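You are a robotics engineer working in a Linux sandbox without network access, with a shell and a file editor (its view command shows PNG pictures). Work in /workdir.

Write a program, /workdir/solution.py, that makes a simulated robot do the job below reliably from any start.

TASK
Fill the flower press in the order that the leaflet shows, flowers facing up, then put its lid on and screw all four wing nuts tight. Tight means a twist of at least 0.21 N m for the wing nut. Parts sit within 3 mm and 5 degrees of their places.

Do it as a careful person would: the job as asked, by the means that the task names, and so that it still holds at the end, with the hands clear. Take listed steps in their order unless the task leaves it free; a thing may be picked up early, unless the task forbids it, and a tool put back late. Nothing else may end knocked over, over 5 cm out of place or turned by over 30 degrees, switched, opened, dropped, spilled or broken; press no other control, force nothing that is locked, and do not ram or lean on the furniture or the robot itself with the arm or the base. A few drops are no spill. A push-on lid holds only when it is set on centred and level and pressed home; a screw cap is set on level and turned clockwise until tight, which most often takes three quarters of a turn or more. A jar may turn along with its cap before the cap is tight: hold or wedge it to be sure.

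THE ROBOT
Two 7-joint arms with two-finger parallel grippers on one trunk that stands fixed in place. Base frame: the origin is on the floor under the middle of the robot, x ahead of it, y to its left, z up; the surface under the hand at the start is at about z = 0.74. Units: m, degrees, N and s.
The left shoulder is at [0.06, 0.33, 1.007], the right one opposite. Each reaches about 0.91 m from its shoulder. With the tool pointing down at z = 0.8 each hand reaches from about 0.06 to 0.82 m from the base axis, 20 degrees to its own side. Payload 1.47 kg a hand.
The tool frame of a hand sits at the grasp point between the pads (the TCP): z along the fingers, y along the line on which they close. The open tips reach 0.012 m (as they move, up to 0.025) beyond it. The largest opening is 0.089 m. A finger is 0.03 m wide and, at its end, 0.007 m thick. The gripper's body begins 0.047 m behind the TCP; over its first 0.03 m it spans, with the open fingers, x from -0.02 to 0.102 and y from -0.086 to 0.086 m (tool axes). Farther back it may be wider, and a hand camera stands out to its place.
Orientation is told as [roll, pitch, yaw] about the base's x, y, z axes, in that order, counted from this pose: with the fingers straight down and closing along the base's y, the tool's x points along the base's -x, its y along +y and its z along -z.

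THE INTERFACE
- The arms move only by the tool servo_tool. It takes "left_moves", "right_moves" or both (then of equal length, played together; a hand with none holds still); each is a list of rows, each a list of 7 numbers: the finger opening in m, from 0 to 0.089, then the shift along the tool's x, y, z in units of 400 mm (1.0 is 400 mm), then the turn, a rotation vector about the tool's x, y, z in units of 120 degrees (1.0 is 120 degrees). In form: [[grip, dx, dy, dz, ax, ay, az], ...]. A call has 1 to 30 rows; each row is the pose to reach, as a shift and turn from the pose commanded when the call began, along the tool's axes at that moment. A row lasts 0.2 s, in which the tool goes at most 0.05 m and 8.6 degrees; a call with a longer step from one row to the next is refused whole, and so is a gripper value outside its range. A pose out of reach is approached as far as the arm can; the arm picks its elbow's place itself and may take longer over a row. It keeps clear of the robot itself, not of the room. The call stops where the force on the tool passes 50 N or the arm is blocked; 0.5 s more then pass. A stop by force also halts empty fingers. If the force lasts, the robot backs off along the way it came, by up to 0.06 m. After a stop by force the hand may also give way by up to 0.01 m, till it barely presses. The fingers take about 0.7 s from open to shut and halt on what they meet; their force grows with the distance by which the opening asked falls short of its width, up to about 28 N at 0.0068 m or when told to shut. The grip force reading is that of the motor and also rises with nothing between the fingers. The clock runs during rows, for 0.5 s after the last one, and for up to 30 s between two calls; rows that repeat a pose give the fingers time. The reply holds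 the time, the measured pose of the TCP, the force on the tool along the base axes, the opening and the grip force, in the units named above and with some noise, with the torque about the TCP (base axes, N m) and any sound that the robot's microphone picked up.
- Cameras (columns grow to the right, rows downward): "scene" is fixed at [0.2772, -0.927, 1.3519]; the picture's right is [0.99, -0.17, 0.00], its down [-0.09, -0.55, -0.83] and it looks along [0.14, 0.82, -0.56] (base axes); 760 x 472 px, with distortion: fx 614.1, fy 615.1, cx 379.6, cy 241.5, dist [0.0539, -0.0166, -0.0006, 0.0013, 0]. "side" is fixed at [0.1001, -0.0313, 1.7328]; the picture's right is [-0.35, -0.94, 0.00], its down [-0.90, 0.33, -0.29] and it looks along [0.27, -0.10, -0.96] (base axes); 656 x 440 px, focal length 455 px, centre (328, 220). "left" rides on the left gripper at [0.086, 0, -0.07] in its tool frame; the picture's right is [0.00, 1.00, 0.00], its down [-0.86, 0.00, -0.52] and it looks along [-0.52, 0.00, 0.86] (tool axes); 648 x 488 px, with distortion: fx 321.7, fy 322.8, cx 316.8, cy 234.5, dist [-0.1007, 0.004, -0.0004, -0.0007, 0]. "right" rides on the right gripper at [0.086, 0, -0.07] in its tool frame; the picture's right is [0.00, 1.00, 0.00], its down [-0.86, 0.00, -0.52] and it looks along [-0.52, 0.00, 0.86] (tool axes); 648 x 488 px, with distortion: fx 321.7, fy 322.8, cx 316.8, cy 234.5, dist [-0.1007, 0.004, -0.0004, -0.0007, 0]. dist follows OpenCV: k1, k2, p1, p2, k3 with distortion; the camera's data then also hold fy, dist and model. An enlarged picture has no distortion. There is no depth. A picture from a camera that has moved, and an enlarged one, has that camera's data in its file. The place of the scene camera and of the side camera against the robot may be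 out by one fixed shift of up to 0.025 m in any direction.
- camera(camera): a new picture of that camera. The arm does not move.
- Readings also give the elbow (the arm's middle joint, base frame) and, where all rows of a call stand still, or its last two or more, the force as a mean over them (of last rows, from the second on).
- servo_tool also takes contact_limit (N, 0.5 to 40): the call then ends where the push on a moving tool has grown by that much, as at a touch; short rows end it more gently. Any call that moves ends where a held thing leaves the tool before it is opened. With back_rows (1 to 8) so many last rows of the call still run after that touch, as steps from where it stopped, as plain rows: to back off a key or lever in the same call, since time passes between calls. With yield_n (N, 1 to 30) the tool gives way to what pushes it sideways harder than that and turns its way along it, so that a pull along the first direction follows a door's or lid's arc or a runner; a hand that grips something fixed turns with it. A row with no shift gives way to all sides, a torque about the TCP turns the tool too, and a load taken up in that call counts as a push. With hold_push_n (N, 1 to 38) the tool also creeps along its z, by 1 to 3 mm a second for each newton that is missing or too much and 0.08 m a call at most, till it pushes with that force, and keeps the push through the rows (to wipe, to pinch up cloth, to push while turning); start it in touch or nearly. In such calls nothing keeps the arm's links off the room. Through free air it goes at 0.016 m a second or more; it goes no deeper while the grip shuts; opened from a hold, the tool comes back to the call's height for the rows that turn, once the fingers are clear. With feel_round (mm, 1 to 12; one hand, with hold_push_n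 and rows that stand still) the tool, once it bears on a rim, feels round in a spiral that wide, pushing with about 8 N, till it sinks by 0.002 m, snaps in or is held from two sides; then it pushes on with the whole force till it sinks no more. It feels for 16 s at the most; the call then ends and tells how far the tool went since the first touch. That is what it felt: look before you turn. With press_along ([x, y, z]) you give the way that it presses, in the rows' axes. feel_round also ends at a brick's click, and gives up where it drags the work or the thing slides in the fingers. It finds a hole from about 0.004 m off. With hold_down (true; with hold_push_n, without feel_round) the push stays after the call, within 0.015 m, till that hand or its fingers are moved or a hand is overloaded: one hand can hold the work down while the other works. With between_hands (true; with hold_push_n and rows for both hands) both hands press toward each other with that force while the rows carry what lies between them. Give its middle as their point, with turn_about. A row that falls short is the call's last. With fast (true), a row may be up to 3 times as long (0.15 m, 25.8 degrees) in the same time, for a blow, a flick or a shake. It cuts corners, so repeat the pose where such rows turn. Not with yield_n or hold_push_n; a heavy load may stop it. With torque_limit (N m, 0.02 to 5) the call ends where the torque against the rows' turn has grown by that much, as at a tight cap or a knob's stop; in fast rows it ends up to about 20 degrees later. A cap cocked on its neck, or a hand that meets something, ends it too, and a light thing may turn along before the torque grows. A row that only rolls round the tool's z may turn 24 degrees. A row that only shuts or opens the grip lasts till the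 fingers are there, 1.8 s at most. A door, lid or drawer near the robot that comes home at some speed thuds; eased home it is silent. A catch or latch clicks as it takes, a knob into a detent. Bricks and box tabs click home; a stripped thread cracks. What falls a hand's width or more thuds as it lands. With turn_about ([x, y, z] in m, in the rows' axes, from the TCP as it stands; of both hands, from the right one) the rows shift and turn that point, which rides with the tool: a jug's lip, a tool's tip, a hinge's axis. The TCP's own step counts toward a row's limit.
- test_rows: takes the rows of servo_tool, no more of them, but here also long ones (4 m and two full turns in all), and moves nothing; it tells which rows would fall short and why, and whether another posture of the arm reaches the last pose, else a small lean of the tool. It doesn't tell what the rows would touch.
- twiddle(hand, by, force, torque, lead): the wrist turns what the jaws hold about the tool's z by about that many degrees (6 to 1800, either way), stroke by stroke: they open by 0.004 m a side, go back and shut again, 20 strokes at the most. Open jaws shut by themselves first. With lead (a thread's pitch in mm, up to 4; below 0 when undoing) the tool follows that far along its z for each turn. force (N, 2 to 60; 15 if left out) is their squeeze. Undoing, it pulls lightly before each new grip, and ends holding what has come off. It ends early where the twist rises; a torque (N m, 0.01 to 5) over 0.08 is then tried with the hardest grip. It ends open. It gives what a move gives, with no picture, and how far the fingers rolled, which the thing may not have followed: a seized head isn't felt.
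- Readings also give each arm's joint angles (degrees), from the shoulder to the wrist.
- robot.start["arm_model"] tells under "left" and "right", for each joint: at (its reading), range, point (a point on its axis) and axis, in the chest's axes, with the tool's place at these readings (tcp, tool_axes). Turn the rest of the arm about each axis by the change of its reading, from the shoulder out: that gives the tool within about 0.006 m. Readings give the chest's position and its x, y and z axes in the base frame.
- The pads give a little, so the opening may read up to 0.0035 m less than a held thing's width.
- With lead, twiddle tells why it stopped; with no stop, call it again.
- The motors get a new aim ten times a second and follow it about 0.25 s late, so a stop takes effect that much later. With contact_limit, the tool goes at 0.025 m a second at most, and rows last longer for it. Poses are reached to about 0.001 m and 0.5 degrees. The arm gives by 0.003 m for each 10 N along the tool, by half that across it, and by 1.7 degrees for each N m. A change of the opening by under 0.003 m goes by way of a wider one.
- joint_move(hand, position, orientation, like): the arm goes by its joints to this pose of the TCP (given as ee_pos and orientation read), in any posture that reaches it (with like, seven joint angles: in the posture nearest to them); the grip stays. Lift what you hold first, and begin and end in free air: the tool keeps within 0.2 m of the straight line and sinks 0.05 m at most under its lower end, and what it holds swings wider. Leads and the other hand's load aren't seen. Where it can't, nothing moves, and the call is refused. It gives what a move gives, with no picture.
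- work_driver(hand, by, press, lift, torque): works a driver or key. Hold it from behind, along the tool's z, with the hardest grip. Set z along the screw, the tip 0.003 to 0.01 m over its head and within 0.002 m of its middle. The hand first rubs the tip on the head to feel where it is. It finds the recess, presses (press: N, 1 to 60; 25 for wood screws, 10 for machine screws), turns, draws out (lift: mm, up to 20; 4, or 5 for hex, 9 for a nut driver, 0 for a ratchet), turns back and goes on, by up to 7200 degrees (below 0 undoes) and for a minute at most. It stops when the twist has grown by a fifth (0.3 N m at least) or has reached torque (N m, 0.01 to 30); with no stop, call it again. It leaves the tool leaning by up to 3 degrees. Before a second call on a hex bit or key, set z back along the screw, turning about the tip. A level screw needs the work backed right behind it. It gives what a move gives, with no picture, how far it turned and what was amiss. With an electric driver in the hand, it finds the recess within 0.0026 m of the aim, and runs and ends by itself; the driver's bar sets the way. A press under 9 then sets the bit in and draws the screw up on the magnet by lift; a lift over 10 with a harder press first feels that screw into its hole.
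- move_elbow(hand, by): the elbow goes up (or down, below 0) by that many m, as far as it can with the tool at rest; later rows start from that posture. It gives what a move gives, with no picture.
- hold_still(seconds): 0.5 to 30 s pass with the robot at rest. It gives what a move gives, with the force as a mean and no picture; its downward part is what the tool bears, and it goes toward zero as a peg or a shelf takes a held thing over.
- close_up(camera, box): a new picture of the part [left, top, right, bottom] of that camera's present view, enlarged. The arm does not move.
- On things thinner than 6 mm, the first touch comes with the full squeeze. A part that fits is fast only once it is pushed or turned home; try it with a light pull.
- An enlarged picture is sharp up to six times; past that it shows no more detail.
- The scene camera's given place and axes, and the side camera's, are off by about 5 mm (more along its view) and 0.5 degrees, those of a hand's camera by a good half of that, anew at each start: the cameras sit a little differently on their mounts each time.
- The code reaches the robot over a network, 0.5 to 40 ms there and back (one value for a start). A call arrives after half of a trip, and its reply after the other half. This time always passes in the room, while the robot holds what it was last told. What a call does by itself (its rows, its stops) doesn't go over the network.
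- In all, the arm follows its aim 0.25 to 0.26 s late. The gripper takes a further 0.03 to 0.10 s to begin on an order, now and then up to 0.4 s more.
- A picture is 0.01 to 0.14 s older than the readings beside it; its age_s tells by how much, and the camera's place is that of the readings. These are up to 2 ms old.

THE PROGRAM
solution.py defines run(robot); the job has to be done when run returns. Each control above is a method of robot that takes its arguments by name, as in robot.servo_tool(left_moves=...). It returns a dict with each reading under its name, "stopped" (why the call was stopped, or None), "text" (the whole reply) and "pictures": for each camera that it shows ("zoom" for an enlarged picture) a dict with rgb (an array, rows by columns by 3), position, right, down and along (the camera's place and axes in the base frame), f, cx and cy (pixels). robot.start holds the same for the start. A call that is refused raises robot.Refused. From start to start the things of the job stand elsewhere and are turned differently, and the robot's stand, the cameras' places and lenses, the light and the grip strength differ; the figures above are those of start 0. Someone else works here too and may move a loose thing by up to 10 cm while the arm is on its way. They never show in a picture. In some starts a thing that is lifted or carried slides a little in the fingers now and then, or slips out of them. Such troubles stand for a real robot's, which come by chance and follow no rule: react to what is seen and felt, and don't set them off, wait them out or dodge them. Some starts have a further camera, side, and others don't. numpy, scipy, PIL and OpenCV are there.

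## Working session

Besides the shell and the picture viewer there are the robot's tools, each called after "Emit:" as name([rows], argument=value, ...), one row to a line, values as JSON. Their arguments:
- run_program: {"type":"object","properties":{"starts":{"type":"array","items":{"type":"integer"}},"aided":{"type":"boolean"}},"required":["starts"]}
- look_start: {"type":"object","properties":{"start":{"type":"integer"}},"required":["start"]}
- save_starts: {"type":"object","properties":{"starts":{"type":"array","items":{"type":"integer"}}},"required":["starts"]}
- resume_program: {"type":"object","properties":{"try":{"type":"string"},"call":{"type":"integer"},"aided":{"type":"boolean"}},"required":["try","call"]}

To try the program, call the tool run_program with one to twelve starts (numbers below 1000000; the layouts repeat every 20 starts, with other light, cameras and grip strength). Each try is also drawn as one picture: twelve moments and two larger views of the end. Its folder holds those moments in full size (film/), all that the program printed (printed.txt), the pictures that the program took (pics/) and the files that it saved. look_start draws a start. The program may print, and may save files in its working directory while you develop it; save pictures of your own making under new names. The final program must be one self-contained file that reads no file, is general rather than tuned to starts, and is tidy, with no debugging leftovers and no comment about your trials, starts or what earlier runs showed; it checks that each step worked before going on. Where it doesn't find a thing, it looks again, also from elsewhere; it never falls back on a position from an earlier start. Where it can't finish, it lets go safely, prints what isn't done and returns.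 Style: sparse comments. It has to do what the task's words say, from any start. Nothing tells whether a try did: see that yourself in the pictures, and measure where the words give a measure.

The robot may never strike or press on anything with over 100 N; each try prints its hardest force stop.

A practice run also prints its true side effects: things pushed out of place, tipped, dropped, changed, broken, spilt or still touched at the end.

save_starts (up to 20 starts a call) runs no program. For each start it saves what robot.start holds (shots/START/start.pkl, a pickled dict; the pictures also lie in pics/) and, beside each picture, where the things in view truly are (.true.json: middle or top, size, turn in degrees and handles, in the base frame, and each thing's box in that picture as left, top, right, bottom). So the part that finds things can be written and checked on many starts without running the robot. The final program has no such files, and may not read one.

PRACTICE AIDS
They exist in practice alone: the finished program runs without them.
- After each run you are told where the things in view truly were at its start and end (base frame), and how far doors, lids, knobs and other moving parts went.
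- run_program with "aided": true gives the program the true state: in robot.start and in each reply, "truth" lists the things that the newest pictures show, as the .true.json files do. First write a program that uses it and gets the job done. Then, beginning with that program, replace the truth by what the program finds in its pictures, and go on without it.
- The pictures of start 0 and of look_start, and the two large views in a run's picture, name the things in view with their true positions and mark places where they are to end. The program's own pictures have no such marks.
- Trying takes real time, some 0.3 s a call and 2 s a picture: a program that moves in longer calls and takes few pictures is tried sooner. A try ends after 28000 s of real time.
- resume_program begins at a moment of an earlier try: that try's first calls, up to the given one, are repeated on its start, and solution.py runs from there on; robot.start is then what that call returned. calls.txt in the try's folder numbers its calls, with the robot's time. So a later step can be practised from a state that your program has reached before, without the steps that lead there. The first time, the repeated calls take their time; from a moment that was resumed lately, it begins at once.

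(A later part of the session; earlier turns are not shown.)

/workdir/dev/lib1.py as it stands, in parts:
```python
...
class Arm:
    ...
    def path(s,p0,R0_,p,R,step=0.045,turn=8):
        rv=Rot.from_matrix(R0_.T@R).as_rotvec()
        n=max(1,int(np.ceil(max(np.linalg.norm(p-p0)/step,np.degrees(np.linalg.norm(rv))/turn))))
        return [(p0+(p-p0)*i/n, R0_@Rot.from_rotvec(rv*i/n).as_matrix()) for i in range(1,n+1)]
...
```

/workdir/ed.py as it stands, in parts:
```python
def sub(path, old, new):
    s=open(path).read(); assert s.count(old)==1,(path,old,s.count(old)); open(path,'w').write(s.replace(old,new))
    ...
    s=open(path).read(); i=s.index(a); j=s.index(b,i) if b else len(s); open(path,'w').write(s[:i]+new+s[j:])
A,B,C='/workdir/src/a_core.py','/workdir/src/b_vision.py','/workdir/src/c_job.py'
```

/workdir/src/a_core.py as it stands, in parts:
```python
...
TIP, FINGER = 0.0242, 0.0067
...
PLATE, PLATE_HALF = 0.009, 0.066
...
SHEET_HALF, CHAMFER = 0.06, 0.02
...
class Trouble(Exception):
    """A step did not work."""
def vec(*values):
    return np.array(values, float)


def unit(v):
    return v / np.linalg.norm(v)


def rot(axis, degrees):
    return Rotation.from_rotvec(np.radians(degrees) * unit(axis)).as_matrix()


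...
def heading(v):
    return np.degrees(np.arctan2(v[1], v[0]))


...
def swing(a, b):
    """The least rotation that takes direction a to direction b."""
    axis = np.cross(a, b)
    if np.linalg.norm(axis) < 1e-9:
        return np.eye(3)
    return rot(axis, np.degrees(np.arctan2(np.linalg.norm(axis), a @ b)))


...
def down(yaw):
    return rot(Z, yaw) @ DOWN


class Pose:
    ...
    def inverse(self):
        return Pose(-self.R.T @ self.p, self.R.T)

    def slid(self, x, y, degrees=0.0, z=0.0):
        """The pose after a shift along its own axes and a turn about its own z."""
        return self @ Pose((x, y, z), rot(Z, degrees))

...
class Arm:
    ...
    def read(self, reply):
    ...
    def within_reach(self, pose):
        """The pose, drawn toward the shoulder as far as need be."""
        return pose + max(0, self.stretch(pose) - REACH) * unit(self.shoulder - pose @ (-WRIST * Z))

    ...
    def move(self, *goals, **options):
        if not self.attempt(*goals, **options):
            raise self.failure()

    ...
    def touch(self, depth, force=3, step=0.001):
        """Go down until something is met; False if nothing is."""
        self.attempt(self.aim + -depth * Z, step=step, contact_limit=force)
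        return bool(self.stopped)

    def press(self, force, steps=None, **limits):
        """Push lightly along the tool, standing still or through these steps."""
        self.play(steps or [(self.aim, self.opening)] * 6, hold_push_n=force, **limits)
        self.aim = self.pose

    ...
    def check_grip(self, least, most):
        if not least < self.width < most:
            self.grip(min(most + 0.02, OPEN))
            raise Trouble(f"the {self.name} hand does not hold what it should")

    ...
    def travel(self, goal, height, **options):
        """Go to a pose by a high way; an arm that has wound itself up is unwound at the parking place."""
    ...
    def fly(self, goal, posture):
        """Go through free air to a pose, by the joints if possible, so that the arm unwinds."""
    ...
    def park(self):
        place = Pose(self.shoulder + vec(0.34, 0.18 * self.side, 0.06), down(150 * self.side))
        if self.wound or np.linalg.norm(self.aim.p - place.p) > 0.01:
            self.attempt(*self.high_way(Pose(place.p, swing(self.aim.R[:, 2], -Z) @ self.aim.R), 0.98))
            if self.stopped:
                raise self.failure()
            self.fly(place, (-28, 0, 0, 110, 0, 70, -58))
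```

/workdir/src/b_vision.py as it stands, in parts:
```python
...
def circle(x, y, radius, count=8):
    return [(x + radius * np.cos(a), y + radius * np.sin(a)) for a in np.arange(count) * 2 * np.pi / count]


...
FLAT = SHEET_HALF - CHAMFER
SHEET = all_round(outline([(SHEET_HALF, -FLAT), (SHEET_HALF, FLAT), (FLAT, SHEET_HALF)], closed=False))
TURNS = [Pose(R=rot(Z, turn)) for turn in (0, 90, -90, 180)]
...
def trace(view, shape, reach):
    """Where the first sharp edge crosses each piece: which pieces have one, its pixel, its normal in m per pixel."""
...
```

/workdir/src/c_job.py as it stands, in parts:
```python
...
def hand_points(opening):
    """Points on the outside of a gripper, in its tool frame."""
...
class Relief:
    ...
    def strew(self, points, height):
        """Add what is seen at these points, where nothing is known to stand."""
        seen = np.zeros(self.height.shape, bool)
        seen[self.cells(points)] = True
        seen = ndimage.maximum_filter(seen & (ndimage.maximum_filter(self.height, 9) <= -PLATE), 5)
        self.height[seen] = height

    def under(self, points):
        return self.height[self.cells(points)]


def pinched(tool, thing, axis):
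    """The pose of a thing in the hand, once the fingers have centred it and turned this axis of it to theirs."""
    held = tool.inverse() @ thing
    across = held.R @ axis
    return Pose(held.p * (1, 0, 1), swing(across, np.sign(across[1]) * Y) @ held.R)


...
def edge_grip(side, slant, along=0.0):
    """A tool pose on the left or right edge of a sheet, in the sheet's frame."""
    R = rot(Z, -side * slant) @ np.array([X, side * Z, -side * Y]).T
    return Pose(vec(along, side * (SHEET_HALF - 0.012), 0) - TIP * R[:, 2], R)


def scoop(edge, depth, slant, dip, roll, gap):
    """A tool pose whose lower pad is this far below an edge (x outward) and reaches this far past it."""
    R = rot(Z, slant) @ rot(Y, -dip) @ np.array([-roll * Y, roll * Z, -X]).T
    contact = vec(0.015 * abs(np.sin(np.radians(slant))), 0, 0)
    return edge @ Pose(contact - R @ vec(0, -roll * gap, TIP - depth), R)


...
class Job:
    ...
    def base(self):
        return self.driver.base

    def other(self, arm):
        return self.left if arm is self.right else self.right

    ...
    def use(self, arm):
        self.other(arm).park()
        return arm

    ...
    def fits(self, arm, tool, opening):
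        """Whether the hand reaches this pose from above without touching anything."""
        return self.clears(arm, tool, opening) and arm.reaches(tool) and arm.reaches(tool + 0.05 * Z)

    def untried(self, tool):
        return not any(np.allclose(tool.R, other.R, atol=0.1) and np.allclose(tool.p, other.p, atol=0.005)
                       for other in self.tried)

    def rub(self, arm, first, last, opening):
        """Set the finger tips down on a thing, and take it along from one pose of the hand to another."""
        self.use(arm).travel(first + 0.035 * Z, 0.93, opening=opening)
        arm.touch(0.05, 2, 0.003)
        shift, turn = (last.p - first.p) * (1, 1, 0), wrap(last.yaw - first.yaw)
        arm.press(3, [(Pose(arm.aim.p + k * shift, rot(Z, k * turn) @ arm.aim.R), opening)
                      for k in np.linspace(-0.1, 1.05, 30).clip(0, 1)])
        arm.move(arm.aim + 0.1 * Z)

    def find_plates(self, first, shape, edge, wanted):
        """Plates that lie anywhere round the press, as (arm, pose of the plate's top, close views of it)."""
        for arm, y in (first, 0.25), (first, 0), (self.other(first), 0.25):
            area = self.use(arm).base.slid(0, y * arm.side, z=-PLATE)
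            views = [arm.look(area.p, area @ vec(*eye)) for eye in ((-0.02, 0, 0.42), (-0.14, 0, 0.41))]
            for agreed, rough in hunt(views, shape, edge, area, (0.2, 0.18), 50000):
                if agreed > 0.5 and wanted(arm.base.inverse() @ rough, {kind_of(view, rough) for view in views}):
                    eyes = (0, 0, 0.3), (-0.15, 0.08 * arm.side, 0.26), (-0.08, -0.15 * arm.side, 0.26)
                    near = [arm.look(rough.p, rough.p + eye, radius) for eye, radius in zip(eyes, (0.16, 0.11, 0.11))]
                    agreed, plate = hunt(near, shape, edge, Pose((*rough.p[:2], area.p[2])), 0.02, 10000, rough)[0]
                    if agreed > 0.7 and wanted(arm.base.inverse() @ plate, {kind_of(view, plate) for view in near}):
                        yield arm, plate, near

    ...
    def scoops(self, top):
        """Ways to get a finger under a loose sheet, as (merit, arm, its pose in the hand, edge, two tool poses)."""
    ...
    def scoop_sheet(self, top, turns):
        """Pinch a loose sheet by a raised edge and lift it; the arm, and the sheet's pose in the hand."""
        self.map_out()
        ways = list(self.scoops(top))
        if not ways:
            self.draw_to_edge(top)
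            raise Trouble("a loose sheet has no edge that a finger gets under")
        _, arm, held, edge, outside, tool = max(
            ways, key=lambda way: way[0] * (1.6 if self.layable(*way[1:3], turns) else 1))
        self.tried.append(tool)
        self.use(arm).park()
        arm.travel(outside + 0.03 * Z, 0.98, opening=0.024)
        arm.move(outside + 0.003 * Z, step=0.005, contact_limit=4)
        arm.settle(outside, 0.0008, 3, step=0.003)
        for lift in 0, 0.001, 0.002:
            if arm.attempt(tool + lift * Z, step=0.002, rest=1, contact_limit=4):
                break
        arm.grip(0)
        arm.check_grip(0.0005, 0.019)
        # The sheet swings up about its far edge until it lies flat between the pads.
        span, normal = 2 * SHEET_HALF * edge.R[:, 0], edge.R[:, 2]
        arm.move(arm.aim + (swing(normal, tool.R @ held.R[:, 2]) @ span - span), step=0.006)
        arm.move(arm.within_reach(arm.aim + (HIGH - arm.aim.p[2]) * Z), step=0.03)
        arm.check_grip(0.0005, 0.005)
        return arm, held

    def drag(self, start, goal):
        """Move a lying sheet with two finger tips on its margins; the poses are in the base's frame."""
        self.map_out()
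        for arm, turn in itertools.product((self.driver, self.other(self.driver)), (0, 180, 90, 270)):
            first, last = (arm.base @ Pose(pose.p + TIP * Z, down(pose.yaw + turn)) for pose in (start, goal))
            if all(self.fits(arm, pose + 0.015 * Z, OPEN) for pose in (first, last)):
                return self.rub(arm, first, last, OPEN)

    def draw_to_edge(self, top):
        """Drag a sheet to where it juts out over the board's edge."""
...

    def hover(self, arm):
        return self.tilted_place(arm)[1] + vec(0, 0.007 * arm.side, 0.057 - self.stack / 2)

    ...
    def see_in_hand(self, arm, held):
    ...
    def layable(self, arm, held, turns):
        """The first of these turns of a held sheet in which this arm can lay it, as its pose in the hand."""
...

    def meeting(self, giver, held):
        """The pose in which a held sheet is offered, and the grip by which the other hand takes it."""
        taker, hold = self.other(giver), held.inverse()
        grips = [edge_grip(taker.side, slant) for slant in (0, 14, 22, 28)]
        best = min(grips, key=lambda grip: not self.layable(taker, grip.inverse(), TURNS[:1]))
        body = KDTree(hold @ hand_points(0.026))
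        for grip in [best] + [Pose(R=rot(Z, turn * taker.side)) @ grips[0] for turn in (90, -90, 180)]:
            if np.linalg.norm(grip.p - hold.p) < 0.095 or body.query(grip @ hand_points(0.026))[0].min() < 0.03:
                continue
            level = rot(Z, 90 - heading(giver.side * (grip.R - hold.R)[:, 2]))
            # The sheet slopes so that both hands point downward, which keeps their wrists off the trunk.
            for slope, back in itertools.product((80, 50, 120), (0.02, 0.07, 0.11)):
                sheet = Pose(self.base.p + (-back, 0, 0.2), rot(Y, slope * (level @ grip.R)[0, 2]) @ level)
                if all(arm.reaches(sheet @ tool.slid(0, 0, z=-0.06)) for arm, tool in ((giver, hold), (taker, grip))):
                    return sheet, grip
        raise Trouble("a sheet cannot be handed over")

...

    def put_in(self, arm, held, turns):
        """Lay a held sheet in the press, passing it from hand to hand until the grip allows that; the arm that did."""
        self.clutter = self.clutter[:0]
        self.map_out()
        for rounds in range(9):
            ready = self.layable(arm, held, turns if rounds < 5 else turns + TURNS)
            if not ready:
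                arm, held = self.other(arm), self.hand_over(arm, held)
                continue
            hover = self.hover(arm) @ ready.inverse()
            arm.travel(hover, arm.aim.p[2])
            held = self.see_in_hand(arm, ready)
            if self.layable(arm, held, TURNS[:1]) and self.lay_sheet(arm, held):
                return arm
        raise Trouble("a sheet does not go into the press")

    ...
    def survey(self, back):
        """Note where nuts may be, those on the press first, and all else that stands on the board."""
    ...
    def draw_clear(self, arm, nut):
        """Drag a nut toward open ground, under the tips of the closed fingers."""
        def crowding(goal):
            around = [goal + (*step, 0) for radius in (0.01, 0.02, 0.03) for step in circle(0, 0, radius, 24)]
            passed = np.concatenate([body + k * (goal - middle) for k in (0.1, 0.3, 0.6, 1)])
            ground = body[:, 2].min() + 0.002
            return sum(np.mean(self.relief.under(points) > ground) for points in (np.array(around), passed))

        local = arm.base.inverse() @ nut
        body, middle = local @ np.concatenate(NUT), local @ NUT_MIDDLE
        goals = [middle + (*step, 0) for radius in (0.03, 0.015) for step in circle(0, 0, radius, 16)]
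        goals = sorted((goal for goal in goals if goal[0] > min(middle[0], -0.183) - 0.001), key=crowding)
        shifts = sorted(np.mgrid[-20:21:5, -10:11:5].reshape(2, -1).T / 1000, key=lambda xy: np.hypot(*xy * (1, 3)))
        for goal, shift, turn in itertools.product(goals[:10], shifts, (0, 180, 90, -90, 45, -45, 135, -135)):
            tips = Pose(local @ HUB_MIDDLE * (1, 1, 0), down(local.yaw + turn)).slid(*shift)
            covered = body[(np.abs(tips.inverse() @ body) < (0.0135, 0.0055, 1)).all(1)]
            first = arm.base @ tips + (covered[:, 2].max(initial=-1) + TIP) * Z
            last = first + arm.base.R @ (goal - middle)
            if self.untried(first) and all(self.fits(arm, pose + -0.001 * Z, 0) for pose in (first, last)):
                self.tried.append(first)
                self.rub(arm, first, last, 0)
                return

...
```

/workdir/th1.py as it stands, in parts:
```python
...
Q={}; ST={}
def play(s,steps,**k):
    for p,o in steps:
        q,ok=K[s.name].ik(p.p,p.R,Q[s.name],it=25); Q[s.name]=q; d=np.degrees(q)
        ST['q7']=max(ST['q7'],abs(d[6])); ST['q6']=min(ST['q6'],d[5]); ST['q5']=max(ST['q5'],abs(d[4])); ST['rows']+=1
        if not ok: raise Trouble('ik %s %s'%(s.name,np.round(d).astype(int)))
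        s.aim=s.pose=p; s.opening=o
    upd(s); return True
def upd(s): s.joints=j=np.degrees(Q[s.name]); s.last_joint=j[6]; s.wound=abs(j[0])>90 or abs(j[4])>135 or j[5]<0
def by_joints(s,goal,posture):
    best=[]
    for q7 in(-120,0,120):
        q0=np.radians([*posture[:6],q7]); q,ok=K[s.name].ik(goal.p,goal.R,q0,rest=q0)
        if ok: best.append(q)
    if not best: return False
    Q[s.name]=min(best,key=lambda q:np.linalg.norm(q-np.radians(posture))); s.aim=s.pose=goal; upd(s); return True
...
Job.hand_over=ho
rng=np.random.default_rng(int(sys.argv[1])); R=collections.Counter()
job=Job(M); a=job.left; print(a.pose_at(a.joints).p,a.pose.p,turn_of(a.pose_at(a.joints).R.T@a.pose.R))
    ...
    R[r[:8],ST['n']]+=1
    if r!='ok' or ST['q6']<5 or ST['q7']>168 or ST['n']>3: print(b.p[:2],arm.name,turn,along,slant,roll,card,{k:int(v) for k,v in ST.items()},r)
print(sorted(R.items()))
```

```bash
cd /workdir && cat ed.py && cat > /tmp/e.py <<'E'
import sys; sys.path.insert(0,'/workdir')
from ed import *
s=open(C).read()
def between(a,b,new):
    global s
    i=s.index(a); j=s.index(b,i); s=s[:i]+new+s[j:]
def rep(a,b):
    global s
    assert s.count(a)==1,(s.count(a),a); s=s.replace(a,b)
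between('    def rub(self','    def find_plates','''    def rub(self, arm, first, shift, opening):
        """Set the finger tips down, and slide them along under a light push unless they meet resistance."""
        self.use(arm).travel(first + 0.035 * Z, 0.93, opening=opening)
        arm.touch(0.05, 2, 0.003)
        arm.press(3, [(arm.aim + k * shift, opening) for k in np.linspace(-0.1, 1.05, 30).clip(0, 1)], contact_limit=5)
        arm.move(arm.aim + (0.01 * Z - 0.002 * unit(shift)), arm.aim + 0.1 * Z)

''')
between('    def drag(self','    def hover','''    def push(self, top, shift):
        """Push a lying sheet by its edge with two fingers abreast; False if no hand gets behind it."""
        course = Pose(top.p, rot(Z, heading(shift)))
        rim = course.inverse() @ top @ SHEET[:, 0]
        for opening, arm, turn in itertools.product((0.06, 0.03, 0), (self.driver, self.other(self.driver)), (0, 180)):
            x, _, z = min(rim[abs(abs(rim[:, 1]) - opening / 2) < 0.01].tolist())
            first = arm.base @ course @ Pose((x - 0.02, 0, max(z, 0.001 - PLATE - top.p[2]) + TIP), down(turn))
            stroke = arm.base.R @ (shift + 0.005 * unit(shift))
            if all(self.fits(arm, first + k * stroke, opening) for k in np.linspace(0, 1, 15)):
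                self.rub(arm, first, stroke, opening)
                return True
        return False

    def push_to_edge(self, top):
        """Push a sheet to where it juts out over the board's edge, or else as far into the open as it goes."""
        def free_run(way):
            ahead = rim[(rim - top.p) @ way > 0]
            for run in np.arange(0, 0.3, 0.005):
                x, y, _ = top.p + (run + 0.005) * way
                if x < -0.135 or abs(y) > 0.375 or self.relief.under(ahead + (run + 0.008) * way).max() > -PLATE:
                    break
            return run * way

        self.survey(0.02)
        self.relief.strew(self.clutter[np.linalg.norm(self.clutter - top.p, axis=1) > 0.1], 0.008)
        rim, flat = top @ SHEET[:, 0], Pose((*top.p[:2], self.thickness - PLATE), rot(Z, top.yaw))
        shifts = sorted((free_run(vec(*way, 0)) for way in circle(0, 0, 1, 24)), key=np.linalg.norm)
        shifts = [shift for shift in shifts if np.linalg.norm(shift) > 0.008]
        for shift in itertools.chain((shift for shift in shifts if any(self.scoops(flat + shift))), shifts[::-1]):
            if self.untried(flat + shift) and self.push(top, shift):
                self.tried.append(flat + shift)
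                return

''')
rep('self.draw_to_edge(top)','self.push_to_edge(top)')
between('    def meeting(self','    def put_in','''    def next_grips(self, giver, hold):
        """Grips by which the other hand can take a held sheet, those first that lead soonest to laying it."""
        taker, body = self.other(giver), KDTree(hold @ hand_points(0.026))
        slanted = [edge_grip(taker.side, slant) for slant in (0, 14, 22, 28)]
        grips = [min(slanted, key=lambda grip: not self.layable(taker, grip.inverse(), TURNS[:1]))]
        grips += [Pose(R=rot(Z, turn * taker.side)) @ slanted[0] for turn in (90, -90, 180)]
        if upside_down(giver, hold):
            grips.sort(key=lambda grip: grip.R[:, 2] @ hold.R[:, 2])
        return [grip for grip in grips
                if np.linalg.norm(grip.p - hold.p) > 0.095 and body.query(grip @ hand_points(0.026))[0].min() > 0.03]

    def meeting(self, giver, held):
        """The pose in which a held sheet is offered, and the grip by which the other hand takes it."""
        taker, hold = self.other(giver), held.inverse()
        flipped, shown = upside_down(giver, hold), (giver.aim @ held).R
        shown = swing(shown[:, 2], -Z if flipped else Z) @ shown
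        choices = self.next_grips(giver, hold), (0.2, 0.26), (80, 50, 120), (0.02, 0.07, 0.11, -0.05)
        for grip, height, slope, back in itertools.product(*choices):
            level = rot(Z, 90 - heading(giver.side * shown @ (grip.R - hold.R)[:, 2])) @ shown
            # The sheet slopes so that both hands point downward, which keeps their wrists off the trunk.
            sloping = rot(Y, slope * (level @ grip.R)[0, 2] - 50 * flipped) @ level
            sheet = Pose(self.base.p + (-back, 0, height), sloping)
            if all(self.fits(arm, sheet @ tool.slid(0, 0, z=z) + -0.01 * Z, 0.026)
                   for arm, tool in ((giver, hold), (taker, grip)) for z in (0, -0.06)):
                return sheet, grip
        raise Trouble("a sheet cannot be handed over")

    def hand_over(self, giver, held):
        """Pass a sheet to the other hand, which takes it by the middle of an edge; its pose in that hand."""
        taker, level = self.other(giver), edge_grip(giver.side, 0).R
        taker.park()
        shown = Pose(self.base.p + (-0.02, 0, 0.2) - level @ held.p, level)
        giver.fly(shown + 0.08 * Z, (-10, 0, 10, 100, 80, 90, 0))
        giver.move(shown, rest=1)
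        held = self.see_in_hand(giver, held)
        sheet, grip = self.meeting(giver, held)
        taker.move(taker.within_reach(sheet @ grip.slid(0, 0, z=-0.08) + 0.06 * Z), opening=0.026)
        giver.move(sheet @ held.inverse(), rest=1)
        sheet = taker.base @ giver.base.inverse() @ giver.pose @ held
        taker.move(sheet @ grip.slid(0, 0, z=-0.04))
        taker.move(sheet @ grip, step=0.005, rest=1, contact_limit=6)
        taker.grip(0)
        taker.check_grip(0.0005, 0.005)
        giver.grip(0.026)
        giver.move(giver.aim.slid(0, 0, z=-0.05), step=0.015)
        giver.park()
        return pinched(taker.pose, sheet, Z)

''')
rep('''            if not ready:
                arm, held = self.other(arm), self.hand_over(arm, held)
''','''            if not ready:
                held = max((held @ turn for turn in turns), key=lambda pose: np.trace((edge_grip(arm.side, 0) @ pose).R))
                arm, held = self.other(arm), self.hand_over(arm, held)
''')
rep('''def scoop(edge, depth''','''def upside_down(arm, grip):
    """Whether a sheet in this grip faces down while the hand is level with its camera ahead."""
    return arm.side * grip.R[2, 1] < 0


def scoop(edge, depth''')
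rep('''            last = first + arm.base.R @ (goal - middle)
            if self.untried(first) and all(self.fits(arm, pose + -0.001 * Z, 0) for pose in (first, last)):
                self.tried.append(first)
                self.rub(arm, first, last, 0)
''','''            stroke = arm.base.R @ (goal - middle)
            if self.untried(first) and all(self.fits(arm, pose + -0.001 * Z, 0) for pose in (first, first + stroke)):
                self.tried.append(first)
                self.rub(arm, first, stroke, 0)
''')
open(C,'w').write(s)
E
python3 /tmp/e.py; grep -n -A22 "^def scan\|^def trace\|^def refine\|^def locate\|^def any_edge\|^def print_of\|^def kind_of" src/b_vision.py | head -190
```

```text
def sub(path, old, new):
    s=open(path).read(); assert s.count(old)==1,(path,old,s.count(old)); open(path,'w').write(s.replace(old,new))
def cut(path, a, b, new):
    s=open(path).read(); i=s.index(a); j=s.index(b,i) if b else len(s); open(path,'w').write(s[:i]+new+s[j:])
A,B,C='/workdir/src/a_core.py','/workdir/src/b_vision.py','/workdir/src/c_job.py'
53:def any_edge(inner, outer):
54-    change = np.linalg.norm(inner - outer, axis=-1) / (np.linalg.norm(inner + outer, axis=-1) + 40)
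55-    return change / (change + 0.03)
56-
57-
58-def brown_edge(inner, outer):
59-    return any_edge(inner, outer) * (warmth(inner) > BROWN)
60-
61-
62-def card_edge(inner, outer):
63-    """A brown edge whose inner side is plain, unlike wood."""
64-    return brown_edge(inner, outer) * (1 - any_edge(inner, np.roll(inner, 1, -2)))
65-
66-
67-def white_edge(inner, outer):
68-    return any_edge(inner, outer) * (np.abs(warmth(inner) - 0.04) < 0.13) * (inner[..., 1] > outer[..., 1])
69-
70-
71:def scan(view, pose, shape, spread, step, edge, count=1):
72-    """The best (score, pose) pairs on a grid of shifts and turns, by the contrast across an outline."""
73-    middle, normal = split(shape)
74-    probes = np.stack([middle - 0.8 * step * normal, middle + 0.8 * step * normal])
75-    xs, ys, turns = (np.linspace(-s, s, 2 * int(np.ceil(s / d)) + 1)
76-                     for s, d in zip(spread, (step, step, np.degrees(step / 0.06))))
77-    scores = np.zeros((len(xs), len(ys), len(turns)))
78-    for (i, x), (k, turn) in itertools.product(enumerate(xs), enumerate(turns)):
79-        points = (pose.slid(x, 0, turn) @ probes)[:, None] + ys[:, None, None] * pose.R[:, 1]
80-        inner, outer = map(view.sample, view.project(points))
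81-        scores[i, :, k] = np.nan_to_num(edge(inner, outer)).mean(1)
82-    found = []
83-    for _ in range(count):
84-        i, j, k = np.unravel_index(scores.argmax(), scores.shape)
85-        found.append((scores[i, j, k], pose.slid(xs[i], ys[j], turns[k])))
86-        scores[np.hypot(xs[:, None] - xs[i], ys - ys[j]) < 0.04] = -1
87-    return found
88-
89-
90:def trace(view, shape, reach):
91-    """Where the first sharp edge crosses each piece: which pieces have one, its pixel, its normal in m per pixel."""
92-    (middle, outward), ends = split(shape), view.project(shape[:, :2])
93-    tangent = ends[:, 1] - ends[:, 0]
94-    side = tangent[:, ::-1] * (1, -1) / np.linalg.norm(tangent, axis=1, keepdims=True)
95-    side *= np.sign((side * (view.project(middle + 0.001 * outward) - view.project(middle))).sum(1, keepdims=True))
96-    scale = np.linalg.norm(middle - view.camera.p, axis=1, keepdims=True) / view.focal[0]
97-    across = np.linspace(-1, 1, 41) * np.maximum(reach / scale, 5)
98-    strips = np.linspace(ends[:, 0], ends[:, 1], 9)[1:-1, :, None] + across[..., None] * side[:, None]
99-    slope = np.linalg.norm(np.gradient(np.mean([view.sample(s) for s in strips], 0), axis=1), axis=-1)
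100-    slope = ndimage.gaussian_filter1d(np.nan_to_num(slope), 1.5, axis=1)
101-    peaks = (slope == ndimage.maximum_filter1d(slope, 7, axis=1)) & (slope >= 0.4 * slope.max(1, keepdims=True))
102-    peak = peaks.argmax(1)
103-    height = slope[np.arange(len(peak)), peak]
104-    weight = np.maximum(slope - 0.7 * height[:, None], 0) * (np.abs(np.arange(41) - peak[:, None]) <= 6) + 1e-9
105-    seen = (peak > 2) & (peak < 38) & (height > 2 * np.percentile(slope, 25, 1)) & (slope.min(1) > 0)
106-    spot = ends.mean(1) + side * ((weight * across).sum(1) / weight.sum(1))[:, None]
107-    return seen, spot[seen], (side * scale)[seen]
108-
109-
110:def refine(views, pose, shape, reach, free=(0, 1, 5)):
111-    """The pose that lays an outline, slightly grown or shrunk, on the pictures' edges; the share that agrees."""
112-    def moved(d):
113-        step = np.zeros(6)
114-        step[list(free)] = d[:-1]
115-        return pose @ Pose(step[:3] / 1000, Rotation.from_rotvec(step[3:], degrees=True).as_matrix())
116-
117-    def misses(d):
118-        points = moved(d) @ (middle + outward * d[-1] / 1000)
119-        parts = [((view.project(points[seen]) - pixels) * normals).sum(1)
120-                 for view, (seen, pixels, normals) in zip(views, edges)]
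121-        return np.append(1000 * np.concatenate(parts), 0.3 * len(views) * d[-1])
122-
123-    middle, outward = split(shape)
124-    for width in (reach, 0.6 * reach):
125-        edges = [trace(view, pose @ shape, width) for view in views]
126-        scales = np.concatenate([np.linalg.norm(normals, axis=1) for _, _, normals in edges])
127-        if len(scales) < 8:
128-            return pose, 0.0
129-        rough = least_squares(misses, np.zeros(len(free) + 1), loss="soft_l1", f_scale=0.3)
130-        fit = least_squares(misses, rough.x, loss="cauchy", f_scale=0.2)
131-        pose = moved(fit.x)
132-    return pose, (np.abs(fit.fun[:-1]) < 1500 * scales).sum() / len(shape) / len(views)
--
135:def locate(view, guess, shape, shift, turn, step=0.001, edge=any_edge):
136-    pose = scan(view, guess, shape, (shift, shift, turn), step, edge)[0][1]
137-    return refine([view], pose, shape, min(2.5 * step, 0.001 + step))
138-
139-
140-def hunt(views, shape, edge, area, spread, count, guess=None):
141-    """Plates that lie in this area at any slope, as (share of edges that agrees, pose), by a random search."""
142-    def frames(d):
143-        slope = Rotation.from_rotvec(d[:, 3:] * (1, 1, 0))
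144-        return (slope * Rotation.from_rotvec(d[:, 3:] * Z)).as_matrix()
145-
146-    def contrast(d, reach):
147-        probes = np.stack([middle - reach * normal, middle + reach * normal])[:, None] @ frames(d).transpose(0, 2, 1)
148-        probes += d[:, None, :3]
149-        return sum(np.nan_to_num(edge(*map(view.sample, view.project(probes)))).mean(1) for view in views)
150-
151-    middle, normal = split(shape[::2])
152-    random = np.random.default_rng(0)
153-    slope = random.normal(size=(count, 2)) * random.choice((0.2, 0.2, 0.6), (count, 1))
154-    height = 0.06 * np.sin(np.linalg.norm(slope, axis=1)) + random.uniform(-0.004, 0.018, count)
155-    places = np.c_[random.uniform(-1, 1, (count, 2)) * spread, height]
156-    d = np.c_[area @ places, slope, random.uniform(0, np.pi / 2, count)]
157-    scores = np.concatenate([contrast(part, 0.009) for part in np.array_split(d, count // 5000 + 1)])
--
260:def kind_of(view, sheet):
261-    """What the upper face of a plate shows: "wood", "card", the name of a flower, or None."""
262-    face, _ = view.flat(sheet, (0.05, 0.05), 0.002)
263-    middle, border = face[8:-8, 8:-8], face[10:-10, [0, 1, -2, -1]].reshape(-1, 3)
264-    paper = np.nanmedian(border, 0)
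265-    if warmth(paper) > BROWN:
266-        green = np.nan_to_num(middle[..., 1]) + 1
267-        return "card" if np.median(np.abs(green / cv2.GaussianBlur(green, (0, 0), 4) - 1)) < 0.029 else "wood"
268-    shade = np.nan_to_num(middle.reshape(-1, 3) / paper, nan=1)
269-    ink = shade[shade.min(1) < 0.7]
270-    if len(ink) < 0.2 * len(shade):
271-        return None
272-    pansy, fern, marigold = np.array(list(FLOWERS.values())) @ ink.T / (ink.sum(1) + 0.3)
273-    shares = {"pansy": np.mean(pansy > 0.1), "fern": 0.7 * np.mean(fern > 0.03),
274-              "marigold": np.mean((marigold > 0.15) & (fern < -0.05))}
275-    return max(shares, key=shares.get) if max(shares.values()) > 0.25 else None
276-
277-
278:def print_of(view, sheet):
279-    """The pattern on a sheet's face, in a form fit for comparing."""
280-    face = np.nan_to_num(view.flat(sheet, (0.046, 0.046), 0.002)[0])
281-    ink = cv2.GaussianBlur(np.clip(face / (np.percentile(face, 85, (0, 1)) + 1), 0.3, 0.8), (0, 0), 1)
282-    return unit(ink - ink.mean((0, 1)) + 1e-9)
283-
284-
285-def find_sheets(view, area, spread):
286-    """The sheets that stand on edge in this area of the board: (kind, pose of the sheet)."""
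287-    shape, sheets = STANDING @ SHEET, []
288-    for score, rough in scan(view, area, shape, spread, 0.003, any_edge, 6):
289-        foot, agreed = locate(view, rough, shape[shape[:, 0, 2] > 0.035], 0.004, 4)
290-        kind = kind_of(view, foot @ STANDING) if score > 0.6 and agreed > 0.62 else None
291-        if kind == "wood":
292-            kind = "card" if agreed > 0.78 else None
293-        if kind and all(np.linalg.norm((foot @ STANDING).p - other.p) > 0.04 for _, other in sheets):
294-            sheets.append((kind, foot @ STANDING))
295-    return sheets
296-
297-
298-def along_bar(views, lid):
299-    """The pose of the lid's top, turned so that its y runs along the bar."""
300-    return max((lid.slid(0, 0, turn) for turn in (0, 90)),
```

```bash
cd /workdir && python3 - <<'E'
from ed import *
sub(C,'(0.2, 0.26), (80, 50, 120), (0.02, 0.07, 0.11, -0.05)','(0.2, 0.26)[flipped:], (80, 50, 120), (0.02, 0.07, 0.11, -0.05)')
sub(C,'return arm.side * grip.R[2, 1] < 0','return bool(arm.side * grip.R[2, 1] < 0)')
E
(python3 th1.py 1 120 > /tmp/a1.txt 2>&1 &  python3 th1.py 2 120 > /tmp/a2.txt 2>&1 & python3 th1.py 3 120 > /tmp/a3.txt 2>&1 & wait); cat /tmp/a[123].txt | cut -c1-220; nproc
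```

```text
[0.42090394 0.30108604 1.03031332] [0.4208 0.3017 1.0304] [-0.03084606  0.011663   -0.03747376]
[ 0.48  -0.235] right 270 0.0 0 1 False {'q7': 150, 'q6': 4, 'q5': 145, 'n': 2, 'rows': 201} ok
[ 0.48  -0.235] left 0 0.0 15 -1 False {'q7': 161, 'q6': 4, 'q5': 143, 'n': 2, 'rows': 218} ok
[ 0.48  -0.185] right 45 0 -15 1 False {'q7': 173, 'q6': -53, 'q5': 133, 'n': 2, 'rows': 181} ok
[ 0.43  -0.235] right 135 0 0 -1 False {'q7': 161, 'q6': 3, 'q5': 171, 'n': 3, 'rows': 289} ok
[ 0.43  -0.235] right 90 0.0 0 1 False {'q7': 161, 'q6': 3, 'q5': 171, 'n': 3, 'rows': 300} ok
[ 0.48  -0.235] right 135 0 15 1 False {'q7': 161, 'q6': 4, 'q5': 143, 'n': 3, 'rows': 295} ok
[ 0.43  -0.235] right 180 -0.035 -30 -1 False {'q7': 161, 'q6': 3, 'q5': 171, 'n': 3, 'rows': 289} ok
[ 0.53  -0.085] right 270 0.0 30 1 False {'q7': 173, 'q6': -42, 'q5': 100, 'n': 1, 'rows': 116} ok
[ 0.43  -0.235] right 45 0 0 -1 False {'q7': 152, 'q6': 4, 'q5': 162, 'n': 2, 'rows': 186} ok
[ 0.48  -0.235] left 315 0 15 1 False {'q7': 161, 'q6': 4, 'q5': 143, 'n': 2, 'rows': 202} ok
[ 0.58  -0.235] right 90 0.02 30 1 False {'q7': 173, 'q6': -34, 'q5': 109, 'n': 3, 'rows': 246} ok
[(('ok', 0), 3), (('ok', 1), 73), (('ok', 2), 16), (('ok', 3), 24)]
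[0.42090394 0.30108604 1.03031332] [0.4208 0.3017 1.0304] [-0.03084606  0.011663   -0.03747376]
[ 0.43  -0.135] right 270 -0.02 30 1 False {'q7': 173, 'q6': -51, 'q5': 92, 'n': 1, 'rows': 119} ok
[ 0.58  -0.235] right 270 -0.035 30 1 False {'q7': 173, 'q6': -30, 'q5': 89, 'n': 1, 'rows': 116} ok
[ 0.43  -0.235] left 0 0.02 0 -1 False {'q7': 161, 'q6': 3, 'q5': 171, 'n': 2, 'rows': 218} ok
[(('ok', 0), 5), (('ok', 1), 65), (('ok', 2), 19), (('ok', 3), 26)]
[0.42090394 0.30108604 1.03031332] [0.4208 0.3017 1.0304] [-0.03084606  0.011663   -0.03747376]
[ 0.53  -0.185] right 315 0 -15 1 False {'q7': 173, 'q6': -36, 'q5': 86, 'n': 1, 'rows': 118} ok
[ 0.48  -0.185] right 225 0 -15 1 False {'q7': 173, 'q6': -53, 'q5': 134, 'n': 3, 'rows': 254} ok
[ 0.43  -0.235] right 90 -0.035 0 -1 False {'q7': 152, 'q6': 4, 'q5': 162, 'n': 2, 'rows': 181} ok
[ 0.43  -0.235] left 315 0 15 1 False {'q7': 161, 'q6': 3, 'q5': 171, 'n': 2, 'rows': 201} ok
[ 0.48  -0.235] right 0 0.035 0 1 False {'q7': 150, 'q6': 4, 'q5': 145, 'n': 2, 'rows': 207} ok
[ 0.43  -0.135] right 270 0.02 15 1 False {'q7': 173, 'q6': -44, 'q5': 78, 'n': 1, 'rows': 115} ok
[ 0.48  -0.235] left 315 0 -30 1 False {'q7': 161, 'q6': 4, 'q5': 143, 'n': 2, 'rows': 200} ok
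[(('ok', 0), 3), (('ok', 1), 81), (('ok', 2), 18), (('ok', 3), 16)]
2
```

```bash
cd /workdir && python3 - <<'E'
import sys
src=open('th1.py').read()
src=src[:src.index("rng=np.random")]
src=src.replace("    upd(s); return True\ndef upd","    upd(s); print('  ',s.name,len(steps),s.aim.p.round(3),s.aim.R[:,2].round(2),s.joints.round(),{k:int(v) for k,v in ST.items()}); return True\ndef upd")
exec(src)
for (bx,by),name,turn,along,slant,roll in [((.53,-.085),1-1,270,0,30,1),((.43,-.235),1,0,0.02,0,-1)]:
    job=Job(M); ST.update(q7=0,q6=99,q5=0,n=0,rows=0); b=Pose((bx,by,.757))
    for a in job.arms: Q[a.name]=np.radians(a.joints); a.base=b; a.by_joints(Pose(a.shoulder+vec(.34,.18*a.side,.06),down(150*a.side)),(-28,0,0,110,0,70,-58))
    job.driver=job.right; job.thickness=.002; job.stack=.003; job.standing=job.holders=[vec(*p,0) for p in[(-.12,.325),(-.045,.325),(-.0405,-.315),(-.1155,-.19)]]
    arm=job.arms[name]
    local=Pose(R=rot(Z,turn+1e-9)).slid((SHEET_HALF+FLAT)/2**.5 if turn%90 else SHEET_HALF,along)
    held=scoop(local,.012,slant+1e-9,1e-9,roll,0).inverse()
    job.put_in(arm,held,TURNS[:1]); print()
E
```

```text
   right 3 [ 0.544 -0.156  0.957] [ 0.  1. -0.] [-15.  27.   7. 117.  81.  93. -53.] {'q7': 53, 'q6': 93, 'q5': 81, 'n': 1, 'rows': 3}
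   left 17 [0.53  0.029 1.125] [-0.16 -0.57 -0.81] [  10.   12.    9.   85.   35.   83. -150.] {'q7': 150, 'q6': 81, 'q5': 81, 'n': 1, 'rows': 20}
   left 11 [0.377 0.059 1.061] [ 0.35 -0.93  0.13] [ 102.  -86.  -92.  172.  -28.  -27. -173.] {'q7': 173, 'q6': -27, 'q5': 81, 'n': 1, 'rows': 31}
   right 5 [ 0.425 -0.163  1.019] [0.35 0.93 0.13] [-19. -10.   6. 159. 101.  93. -78.] {'q7': 173, 'q6': -27, 'q5': 100, 'n': 1, 'rows': 36}
   left 2 [0.391 0.022 1.006] [ 0.35 -0.93  0.13] [ 118.  -86. -107.  164.  -40.  -37. -173.] {'q7': 173, 'q6': -36, 'q5': 100, 'n': 1, 'rows': 38}
   left 10 [ 0.405 -0.015  1.012] [ 0.35 -0.93  0.13] [ 129.  -84. -104.  158.  -35.  -42. -173.] {'q7': 173, 'q6': -42, 'q5': 100, 'n': 1, 'rows': 48}
   left 1 [ 0.405 -0.015  1.012] [ 0.35 -0.93  0.13] [ 129.  -84. -104.  158.  -35.  -42. -173.] {'q7': 173, 'q6': -42, 'q5': 100, 'n': 1, 'rows': 49}
   right 1 [ 0.425 -0.163  1.019] [0.35 0.93 0.13] [-19. -10.   6. 159. 101.  93. -78.] {'q7': 173, 'q6': -42, 'q5': 100, 'n': 1, 'rows': 50}
   right 4 [ 0.407 -0.21   1.012] [0.35 0.93 0.13] [-25.  -9.   0. 159.  90.  98. -79.] {'q7': 173, 'q6': -42, 'q5': 100, 'n': 1, 'rows': 54}
   right 16 [ 0.4   -0.51   1.067] [ 0.  0. -1.] [-43. -19.  13. 119.   4.  79. -30.] {'q7': 173, 'q6': -42, 'q5': 100, 'n': 1, 'rows': 70}
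   left 16 [0.4   0.51  1.067] [ 0.  0. -1.] [  60.  -52.  -56.  116.  -41.   98. -167.] {'q7': 173, 'q6': -42, 'q5': 100, 'n': 1, 'rows': 86}
   left 15 [ 0.536 -0.017  0.872] [-0.24 -0.88 -0.41] [  3.  35.  16. 104.  67.  66. -36.] {'q7': 173, 'q6': -42, 'q5': 100, 'n': 1, 'rows': 101}
   right 15 [ 0.541 -0.21   1.   ] [-0.1   0.66 -0.75] [  -2.    8.   -2.  108.   42.   79. -163.] {'q7': 173, 'q6': -42, 'q5': 100, 'n': 1, 'rows': 116}

   left 3 [ 0.43  -0.163  0.957] [ 0. -1. -0.] [ 14.  23.  24. 123. 117.  63. -64.] {'q7': 64, 'q6': 61, 'q5': 117, 'n': 1, 'rows': 3}
   right 13 [ 0.403 -0.375  1.105] [ 0.    0.73 -0.68] [  -7.  -14.  -25.  116.   35.  101. -150.] {'q7': 149, 'q6': 61, 'q5': 117, 'n': 1, 'rows': 16}
   right 31 [ 0.41  -0.387  1.077] [-0.  1. -0.] [-17.  13. -31. 116.  60. 129.  79.] {'q7': 149, 'q6': 61, 'q5': 117, 'n': 1, 'rows': 47}
   left 7 [ 0.423 -0.163  1.032] [-0. -1. -0.] [  17.   12.   22.  125.  117.   61. -104.] {'q7': 149, 'q6': 61, 'q5': 117, 'n': 1, 'rows': 54}
   right 2 [ 0.41  -0.347  1.017] [-0.  1. -0.] [-14.  15. -29. 124.  60. 121.  72.] {'q7': 149, 'q6': 61, 'q5': 117, 'n': 1, 'rows': 56}
   right 9 [ 0.41  -0.307  1.017] [-0.  1. -0.] [-10.  10. -27. 130.  63. 116.  73.] {'q7': 149, 'q6': 61, 'q5': 117, 'n': 1, 'rows': 65}
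   right 1 [ 0.41  -0.307  1.017] [-0.  1. -0.] [-10.  10. -27. 130.  63. 116.  73.] {'q7': 149, 'q6': 61, 'q5': 117, 'n': 1, 'rows': 66}
   left 1 [ 0.423 -0.163  1.032] [-0. -1. -0.] [  17.   12.   22.  125.  117.   61. -104.] {'q7': 149, 'q6': 61, 'q5': 117, 'n': 1, 'rows': 67}
   left 4 [ 0.423 -0.113  1.032] [-0. -1. -0.] [  13.    7.   20.  131.  114.   67. -103.] {'q7': 149, 'q6': 61, 'q5': 117, 'n': 1, 'rows': 71}
   left 14 [0.4   0.51  1.067] [ 0.  0. -1.] [-24. -18.  -4. 119.  -1.  79. -77.] {'q7': 149, 'q6': 61, 'q5': 117, 'n': 1, 'rows': 85}
   right 3 [ 0.41  -0.307  0.957] [ 0.  1. -0.] [-30.  17.  -6. 130.  60. 110. -63.] {'q7': 149, 'q6': 61, 'q5': 117, 'n': 2, 'rows': 88}
   left 19 [ 0.432 -0.138  1.135] [-0.17 -0.47 -0.87] [  25.   15.   20.   79.   23.   76. -145.] {'q7': 149, 'q6': 61, 'q5': 117, 'n': 2, 'rows': 107}
   left 30 [ 0.343 -0.123  1.094] [ 0.4  -0.79 -0.47] [ 32. -17.  32. 133.  97.   5.  43.] {'q7': 149, 'q6': 4, 'q5': 117, 'n': 2, 'rows': 137}
   right 9 [ 0.381 -0.292  0.991] [ 0.4   0.79 -0.47] [-30. -33.  -1. 159.  64.  77.   9.] {'q7': 149, 'q6': 4, 'q5': 117, 'n': 2, 'rows': 146}
   left 2 [ 0.36  -0.155  1.016] [ 0.4  -0.79 -0.47] [ 15.  -1.  47. 122. 150.   4. -17.] {'q7': 149, 'q6': 3, 'q5': 149, 'n': 2, 'rows': 148}
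   left 9 [ 0.376 -0.186  0.997] [ 0.4  -0.79 -0.47] [ 21.   9.  39. 114. 171.   3. -45.] {'q7': 149, 'q6': 3, 'q5': 171, 'n': 2, 'rows': 157}
   left 1 [ 0.376 -0.186  0.997] [ 0.4  -0.79 -0.47] [ 21.   9.  39. 114. 171.   3. -45.] {'q7': 149, 'q6': 3, 'q5': 171, 'n': 2, 'rows': 158}
   right 1 [ 0.381 -0.292  0.991] [ 0.4   0.79 -0.47] [-30. -33.  -1. 159.  64.  77.   9.] {'q7': 149, 'q6': 3, 'q5': 171, 'n': 2, 'rows': 159}
   right 4 [ 0.361 -0.331  1.014] [ 0.4   0.79 -0.47] [-35. -34.  -8. 155.  56.  85.   9.] {'q7': 149, 'q6': 3, 'q5': 171, 'n': 2, 'rows': 163}
   right 9 [ 0.4   -0.51   1.067] [ 0.  0. -1.] [-43. -19.  13. 119.   4.  79.  38.] {'q7': 149, 'q6': 3, 'q5': 171, 'n': 2, 'rows': 172}
   left 15 [0.4   0.51  1.067] [ 0.  0. -1.] [-28. -18.  -0. 119.  -0.  79.  42.] {'q7': 149, 'q6': 3, 'q5': 171, 'n': 2, 'rows': 187}
   left 18 [ 0.436 -0.167  0.872] [-0.24 -0.88 -0.41] [ 14.  33.  27. 110.  80.  46. -37.] {'q7': 149, 'q6': 3, 'q5': 171, 'n': 2, 'rows': 205}
   right 13 [ 0.424 -0.371  0.99 ] [-0.    0.73 -0.69] [  -8.   -6.  -23.  126.   37.   87. -162.] {'q7': 161, 'q6': 3, 'q5': 171, 'n': 2, 'rows': 218}
```

```bash
cd /workdir && python3 - <<'E'
from ed import *
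sub(C,'''            grips.sort(key=lambda grip: grip.R[:, 2] @ hold.R[:, 2])
''','''            grips = [Pose(R=rot(Z, heading(hold.R[:, 2]) + 90 * giver.side)) @ slanted[0]]
''')
sub(C,'Pose(self.base.p + (-back, 0, height), sloping)','Pose(self.base.p * (1, 0.3, 1) + (-back, 0, height), sloping)')
sub(C,'Pose(self.base.p + (-0.02, 0, 0.2) - level @ held.p, level)','Pose(self.base.p * (1, 0.3, 1) + (-0.02, 0, 0.2) - level @ held.p, level)')
E
sed -i "s/ST\['q6'\]<5/ST['q6']<12/" th1.py
(python3 th1.py 1 150 > /tmp/a1.txt 2>&1 &  python3 th1.py 2 150 > /tmp/a2.txt 2>&1 & wait); cat /tmp/a[12].txt | cut -c1-220
```

```text
[0.42090394 0.30108604 1.03031332] [0.4208 0.3017 1.0304] [-0.03084606  0.011663   -0.03747376]
[ 0.43  -0.185] right 45 0 0 1 False {'q7': 157, 'q6': 31, 'q5': 125, 'n': 4, 'rows': 366} ok
[ 0.53  -0.035] left 270 0.0 30 -1 False {'q7': 162, 'q6': 35, 'q5': 109, 'n': 4, 'rows': 355} ok
[ 0.48  -0.185] right 45 0 -15 1 False {'q7': 155, 'q6': 30, 'q5': 114, 'n': 4, 'rows': 361} ok
[ 0.58  -0.085] right 45 0 -30 1 False {'q7': 154, 'q6': 34, 'q5': 99, 'n': 4, 'rows': 356} ok
[ 0.58  -0.035] right 45 0 0 1 False {'q7': 156, 'q6': 36, 'q5': 107, 'n': 4, 'rows': 355} ok
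[ 0.48  -0.085] left 315 0 30 -1 False {'q7': 165, 'q6': 36, 'q5': 108, 'n': 4, 'rows': 357} ok
[ 0.53  -0.185] right 90 -0.02 -15 1 False {'q7': 153, 'q6': 30, 'q5': 108, 'n': 4, 'rows': 363} ok
[ 0.43  -0.035] right 45 0 0 1 False {'q7': 165, 'q6': 38, 'q5': 116, 'n': 4, 'rows': 365} ok
[ 0.48  -0.185] left 315 0 -15 -1 False {'q7': 163, 'q6': 31, 'q5': 121, 'n': 4, 'rows': 360} ok
[ 0.48  -0.035] left 315 0 -15 -1 False {'q7': 165, 'q6': 39, 'q5': 113, 'n': 4, 'rows': 363} ok
[ 0.58  -0.135] left 270 -0.02 15 -1 False {'q7': 159, 'q6': 30, 'q5': 101, 'n': 4, 'rows': 356} ok
[ 0.53  -0.035] left 0 0.035 -15 -1 False {'q7': 162, 'q6': 35, 'q5': 102, 'n': 4, 'rows': 353} ok
[(('ok', 0), 4), (('ok', 1), 78), (('ok', 2), 28), (('ok', 3), 21), (('ok', 4), 12)]
[0.42090394 0.30108604 1.03031332] [0.4208 0.3017 1.0304] [-0.03084606  0.011663   -0.03747376]
[ 0.63  -0.035] right 45 0 30 1 False {'q7': 151, 'q6': 36, 'q5': 94, 'n': 4, 'rows': 357} ok
[ 0.48  -0.135] left 270 -0.035 30 -1 False {'q7': 164, 'q6': 33, 'q5': 118, 'n': 4, 'rows': 360} ok
[ 0.63  -0.135] right 45 0 15 1 False {'q7': 146, 'q6': 32, 'q5': 105, 'n': 4, 'rows': 352} ok
[ 0.63  -0.085] left 270 0.035 30 -1 False {'q7': 154, 'q6': 33, 'q5': 104, 'n': 4, 'rows': 355} ok
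[ 0.48  -0.035] right 45 0 0 1 False {'q7': 163, 'q6': 38, 'q5': 113, 'n': 4, 'rows': 361} ok
[ 0.48  -0.135] right 45 0 15 1 False {'q7': 158, 'q6': 33, 'q5': 118, 'n': 4, 'rows': 362} ok
[ 0.43  -0.185] right 45 0 15 1 False {'q7': 157, 'q6': 31, 'q5': 125, 'n': 4, 'rows': 365} ok
[ 0.48  -0.135] right 45 0 30 1 False {'q7': 158, 'q6': 33, 'q5': 110, 'n': 4, 'rows': 364} ok
[ 0.43  -0.135] right 45 0 0 1 False {'q7': 160, 'q6': 33, 'q5': 122, 'n': 4, 'rows': 366} ok
[ 0.43  -0.135] left 315 0 -30 -1 False {'q7': 165, 'q6': 33, 'q5': 109, 'n': 4, 'rows': 363} ok
[ 0.58  -0.035] right 0 0.035 15 1 False {'q7': 156, 'q6': 36, 'q5': 98, 'n': 4, 'rows': 352} ok
[ 0.43  -0.185] left 315 0 0 -1 False {'q7': 163, 'q6': 30, 'q5': 125, 'n': 4, 'rows': 360} ok
[ 0.63  -0.035] right 45 0 0 1 False {'q7': 151, 'q6': 36, 'q5': 103, 'n': 4, 'rows': 354} ok
[ 0.43  -0.035] left 315 0 -15 -1 False {'q7': 166, 'q6': 38, 'q5': 116, 'n': 4, 'rows': 363} ok
[ 0.43  -0.235] right 45 0 -30 1 False {'q7': 156, 'q6': 28, 'q5': 113, 'n': 4, 'rows': 364} ok
[(('ok', 0), 6), (('ok', 1), 71), (('ok', 2), 38), (('ok', 3), 15), (('ok', 4), 15)]
```

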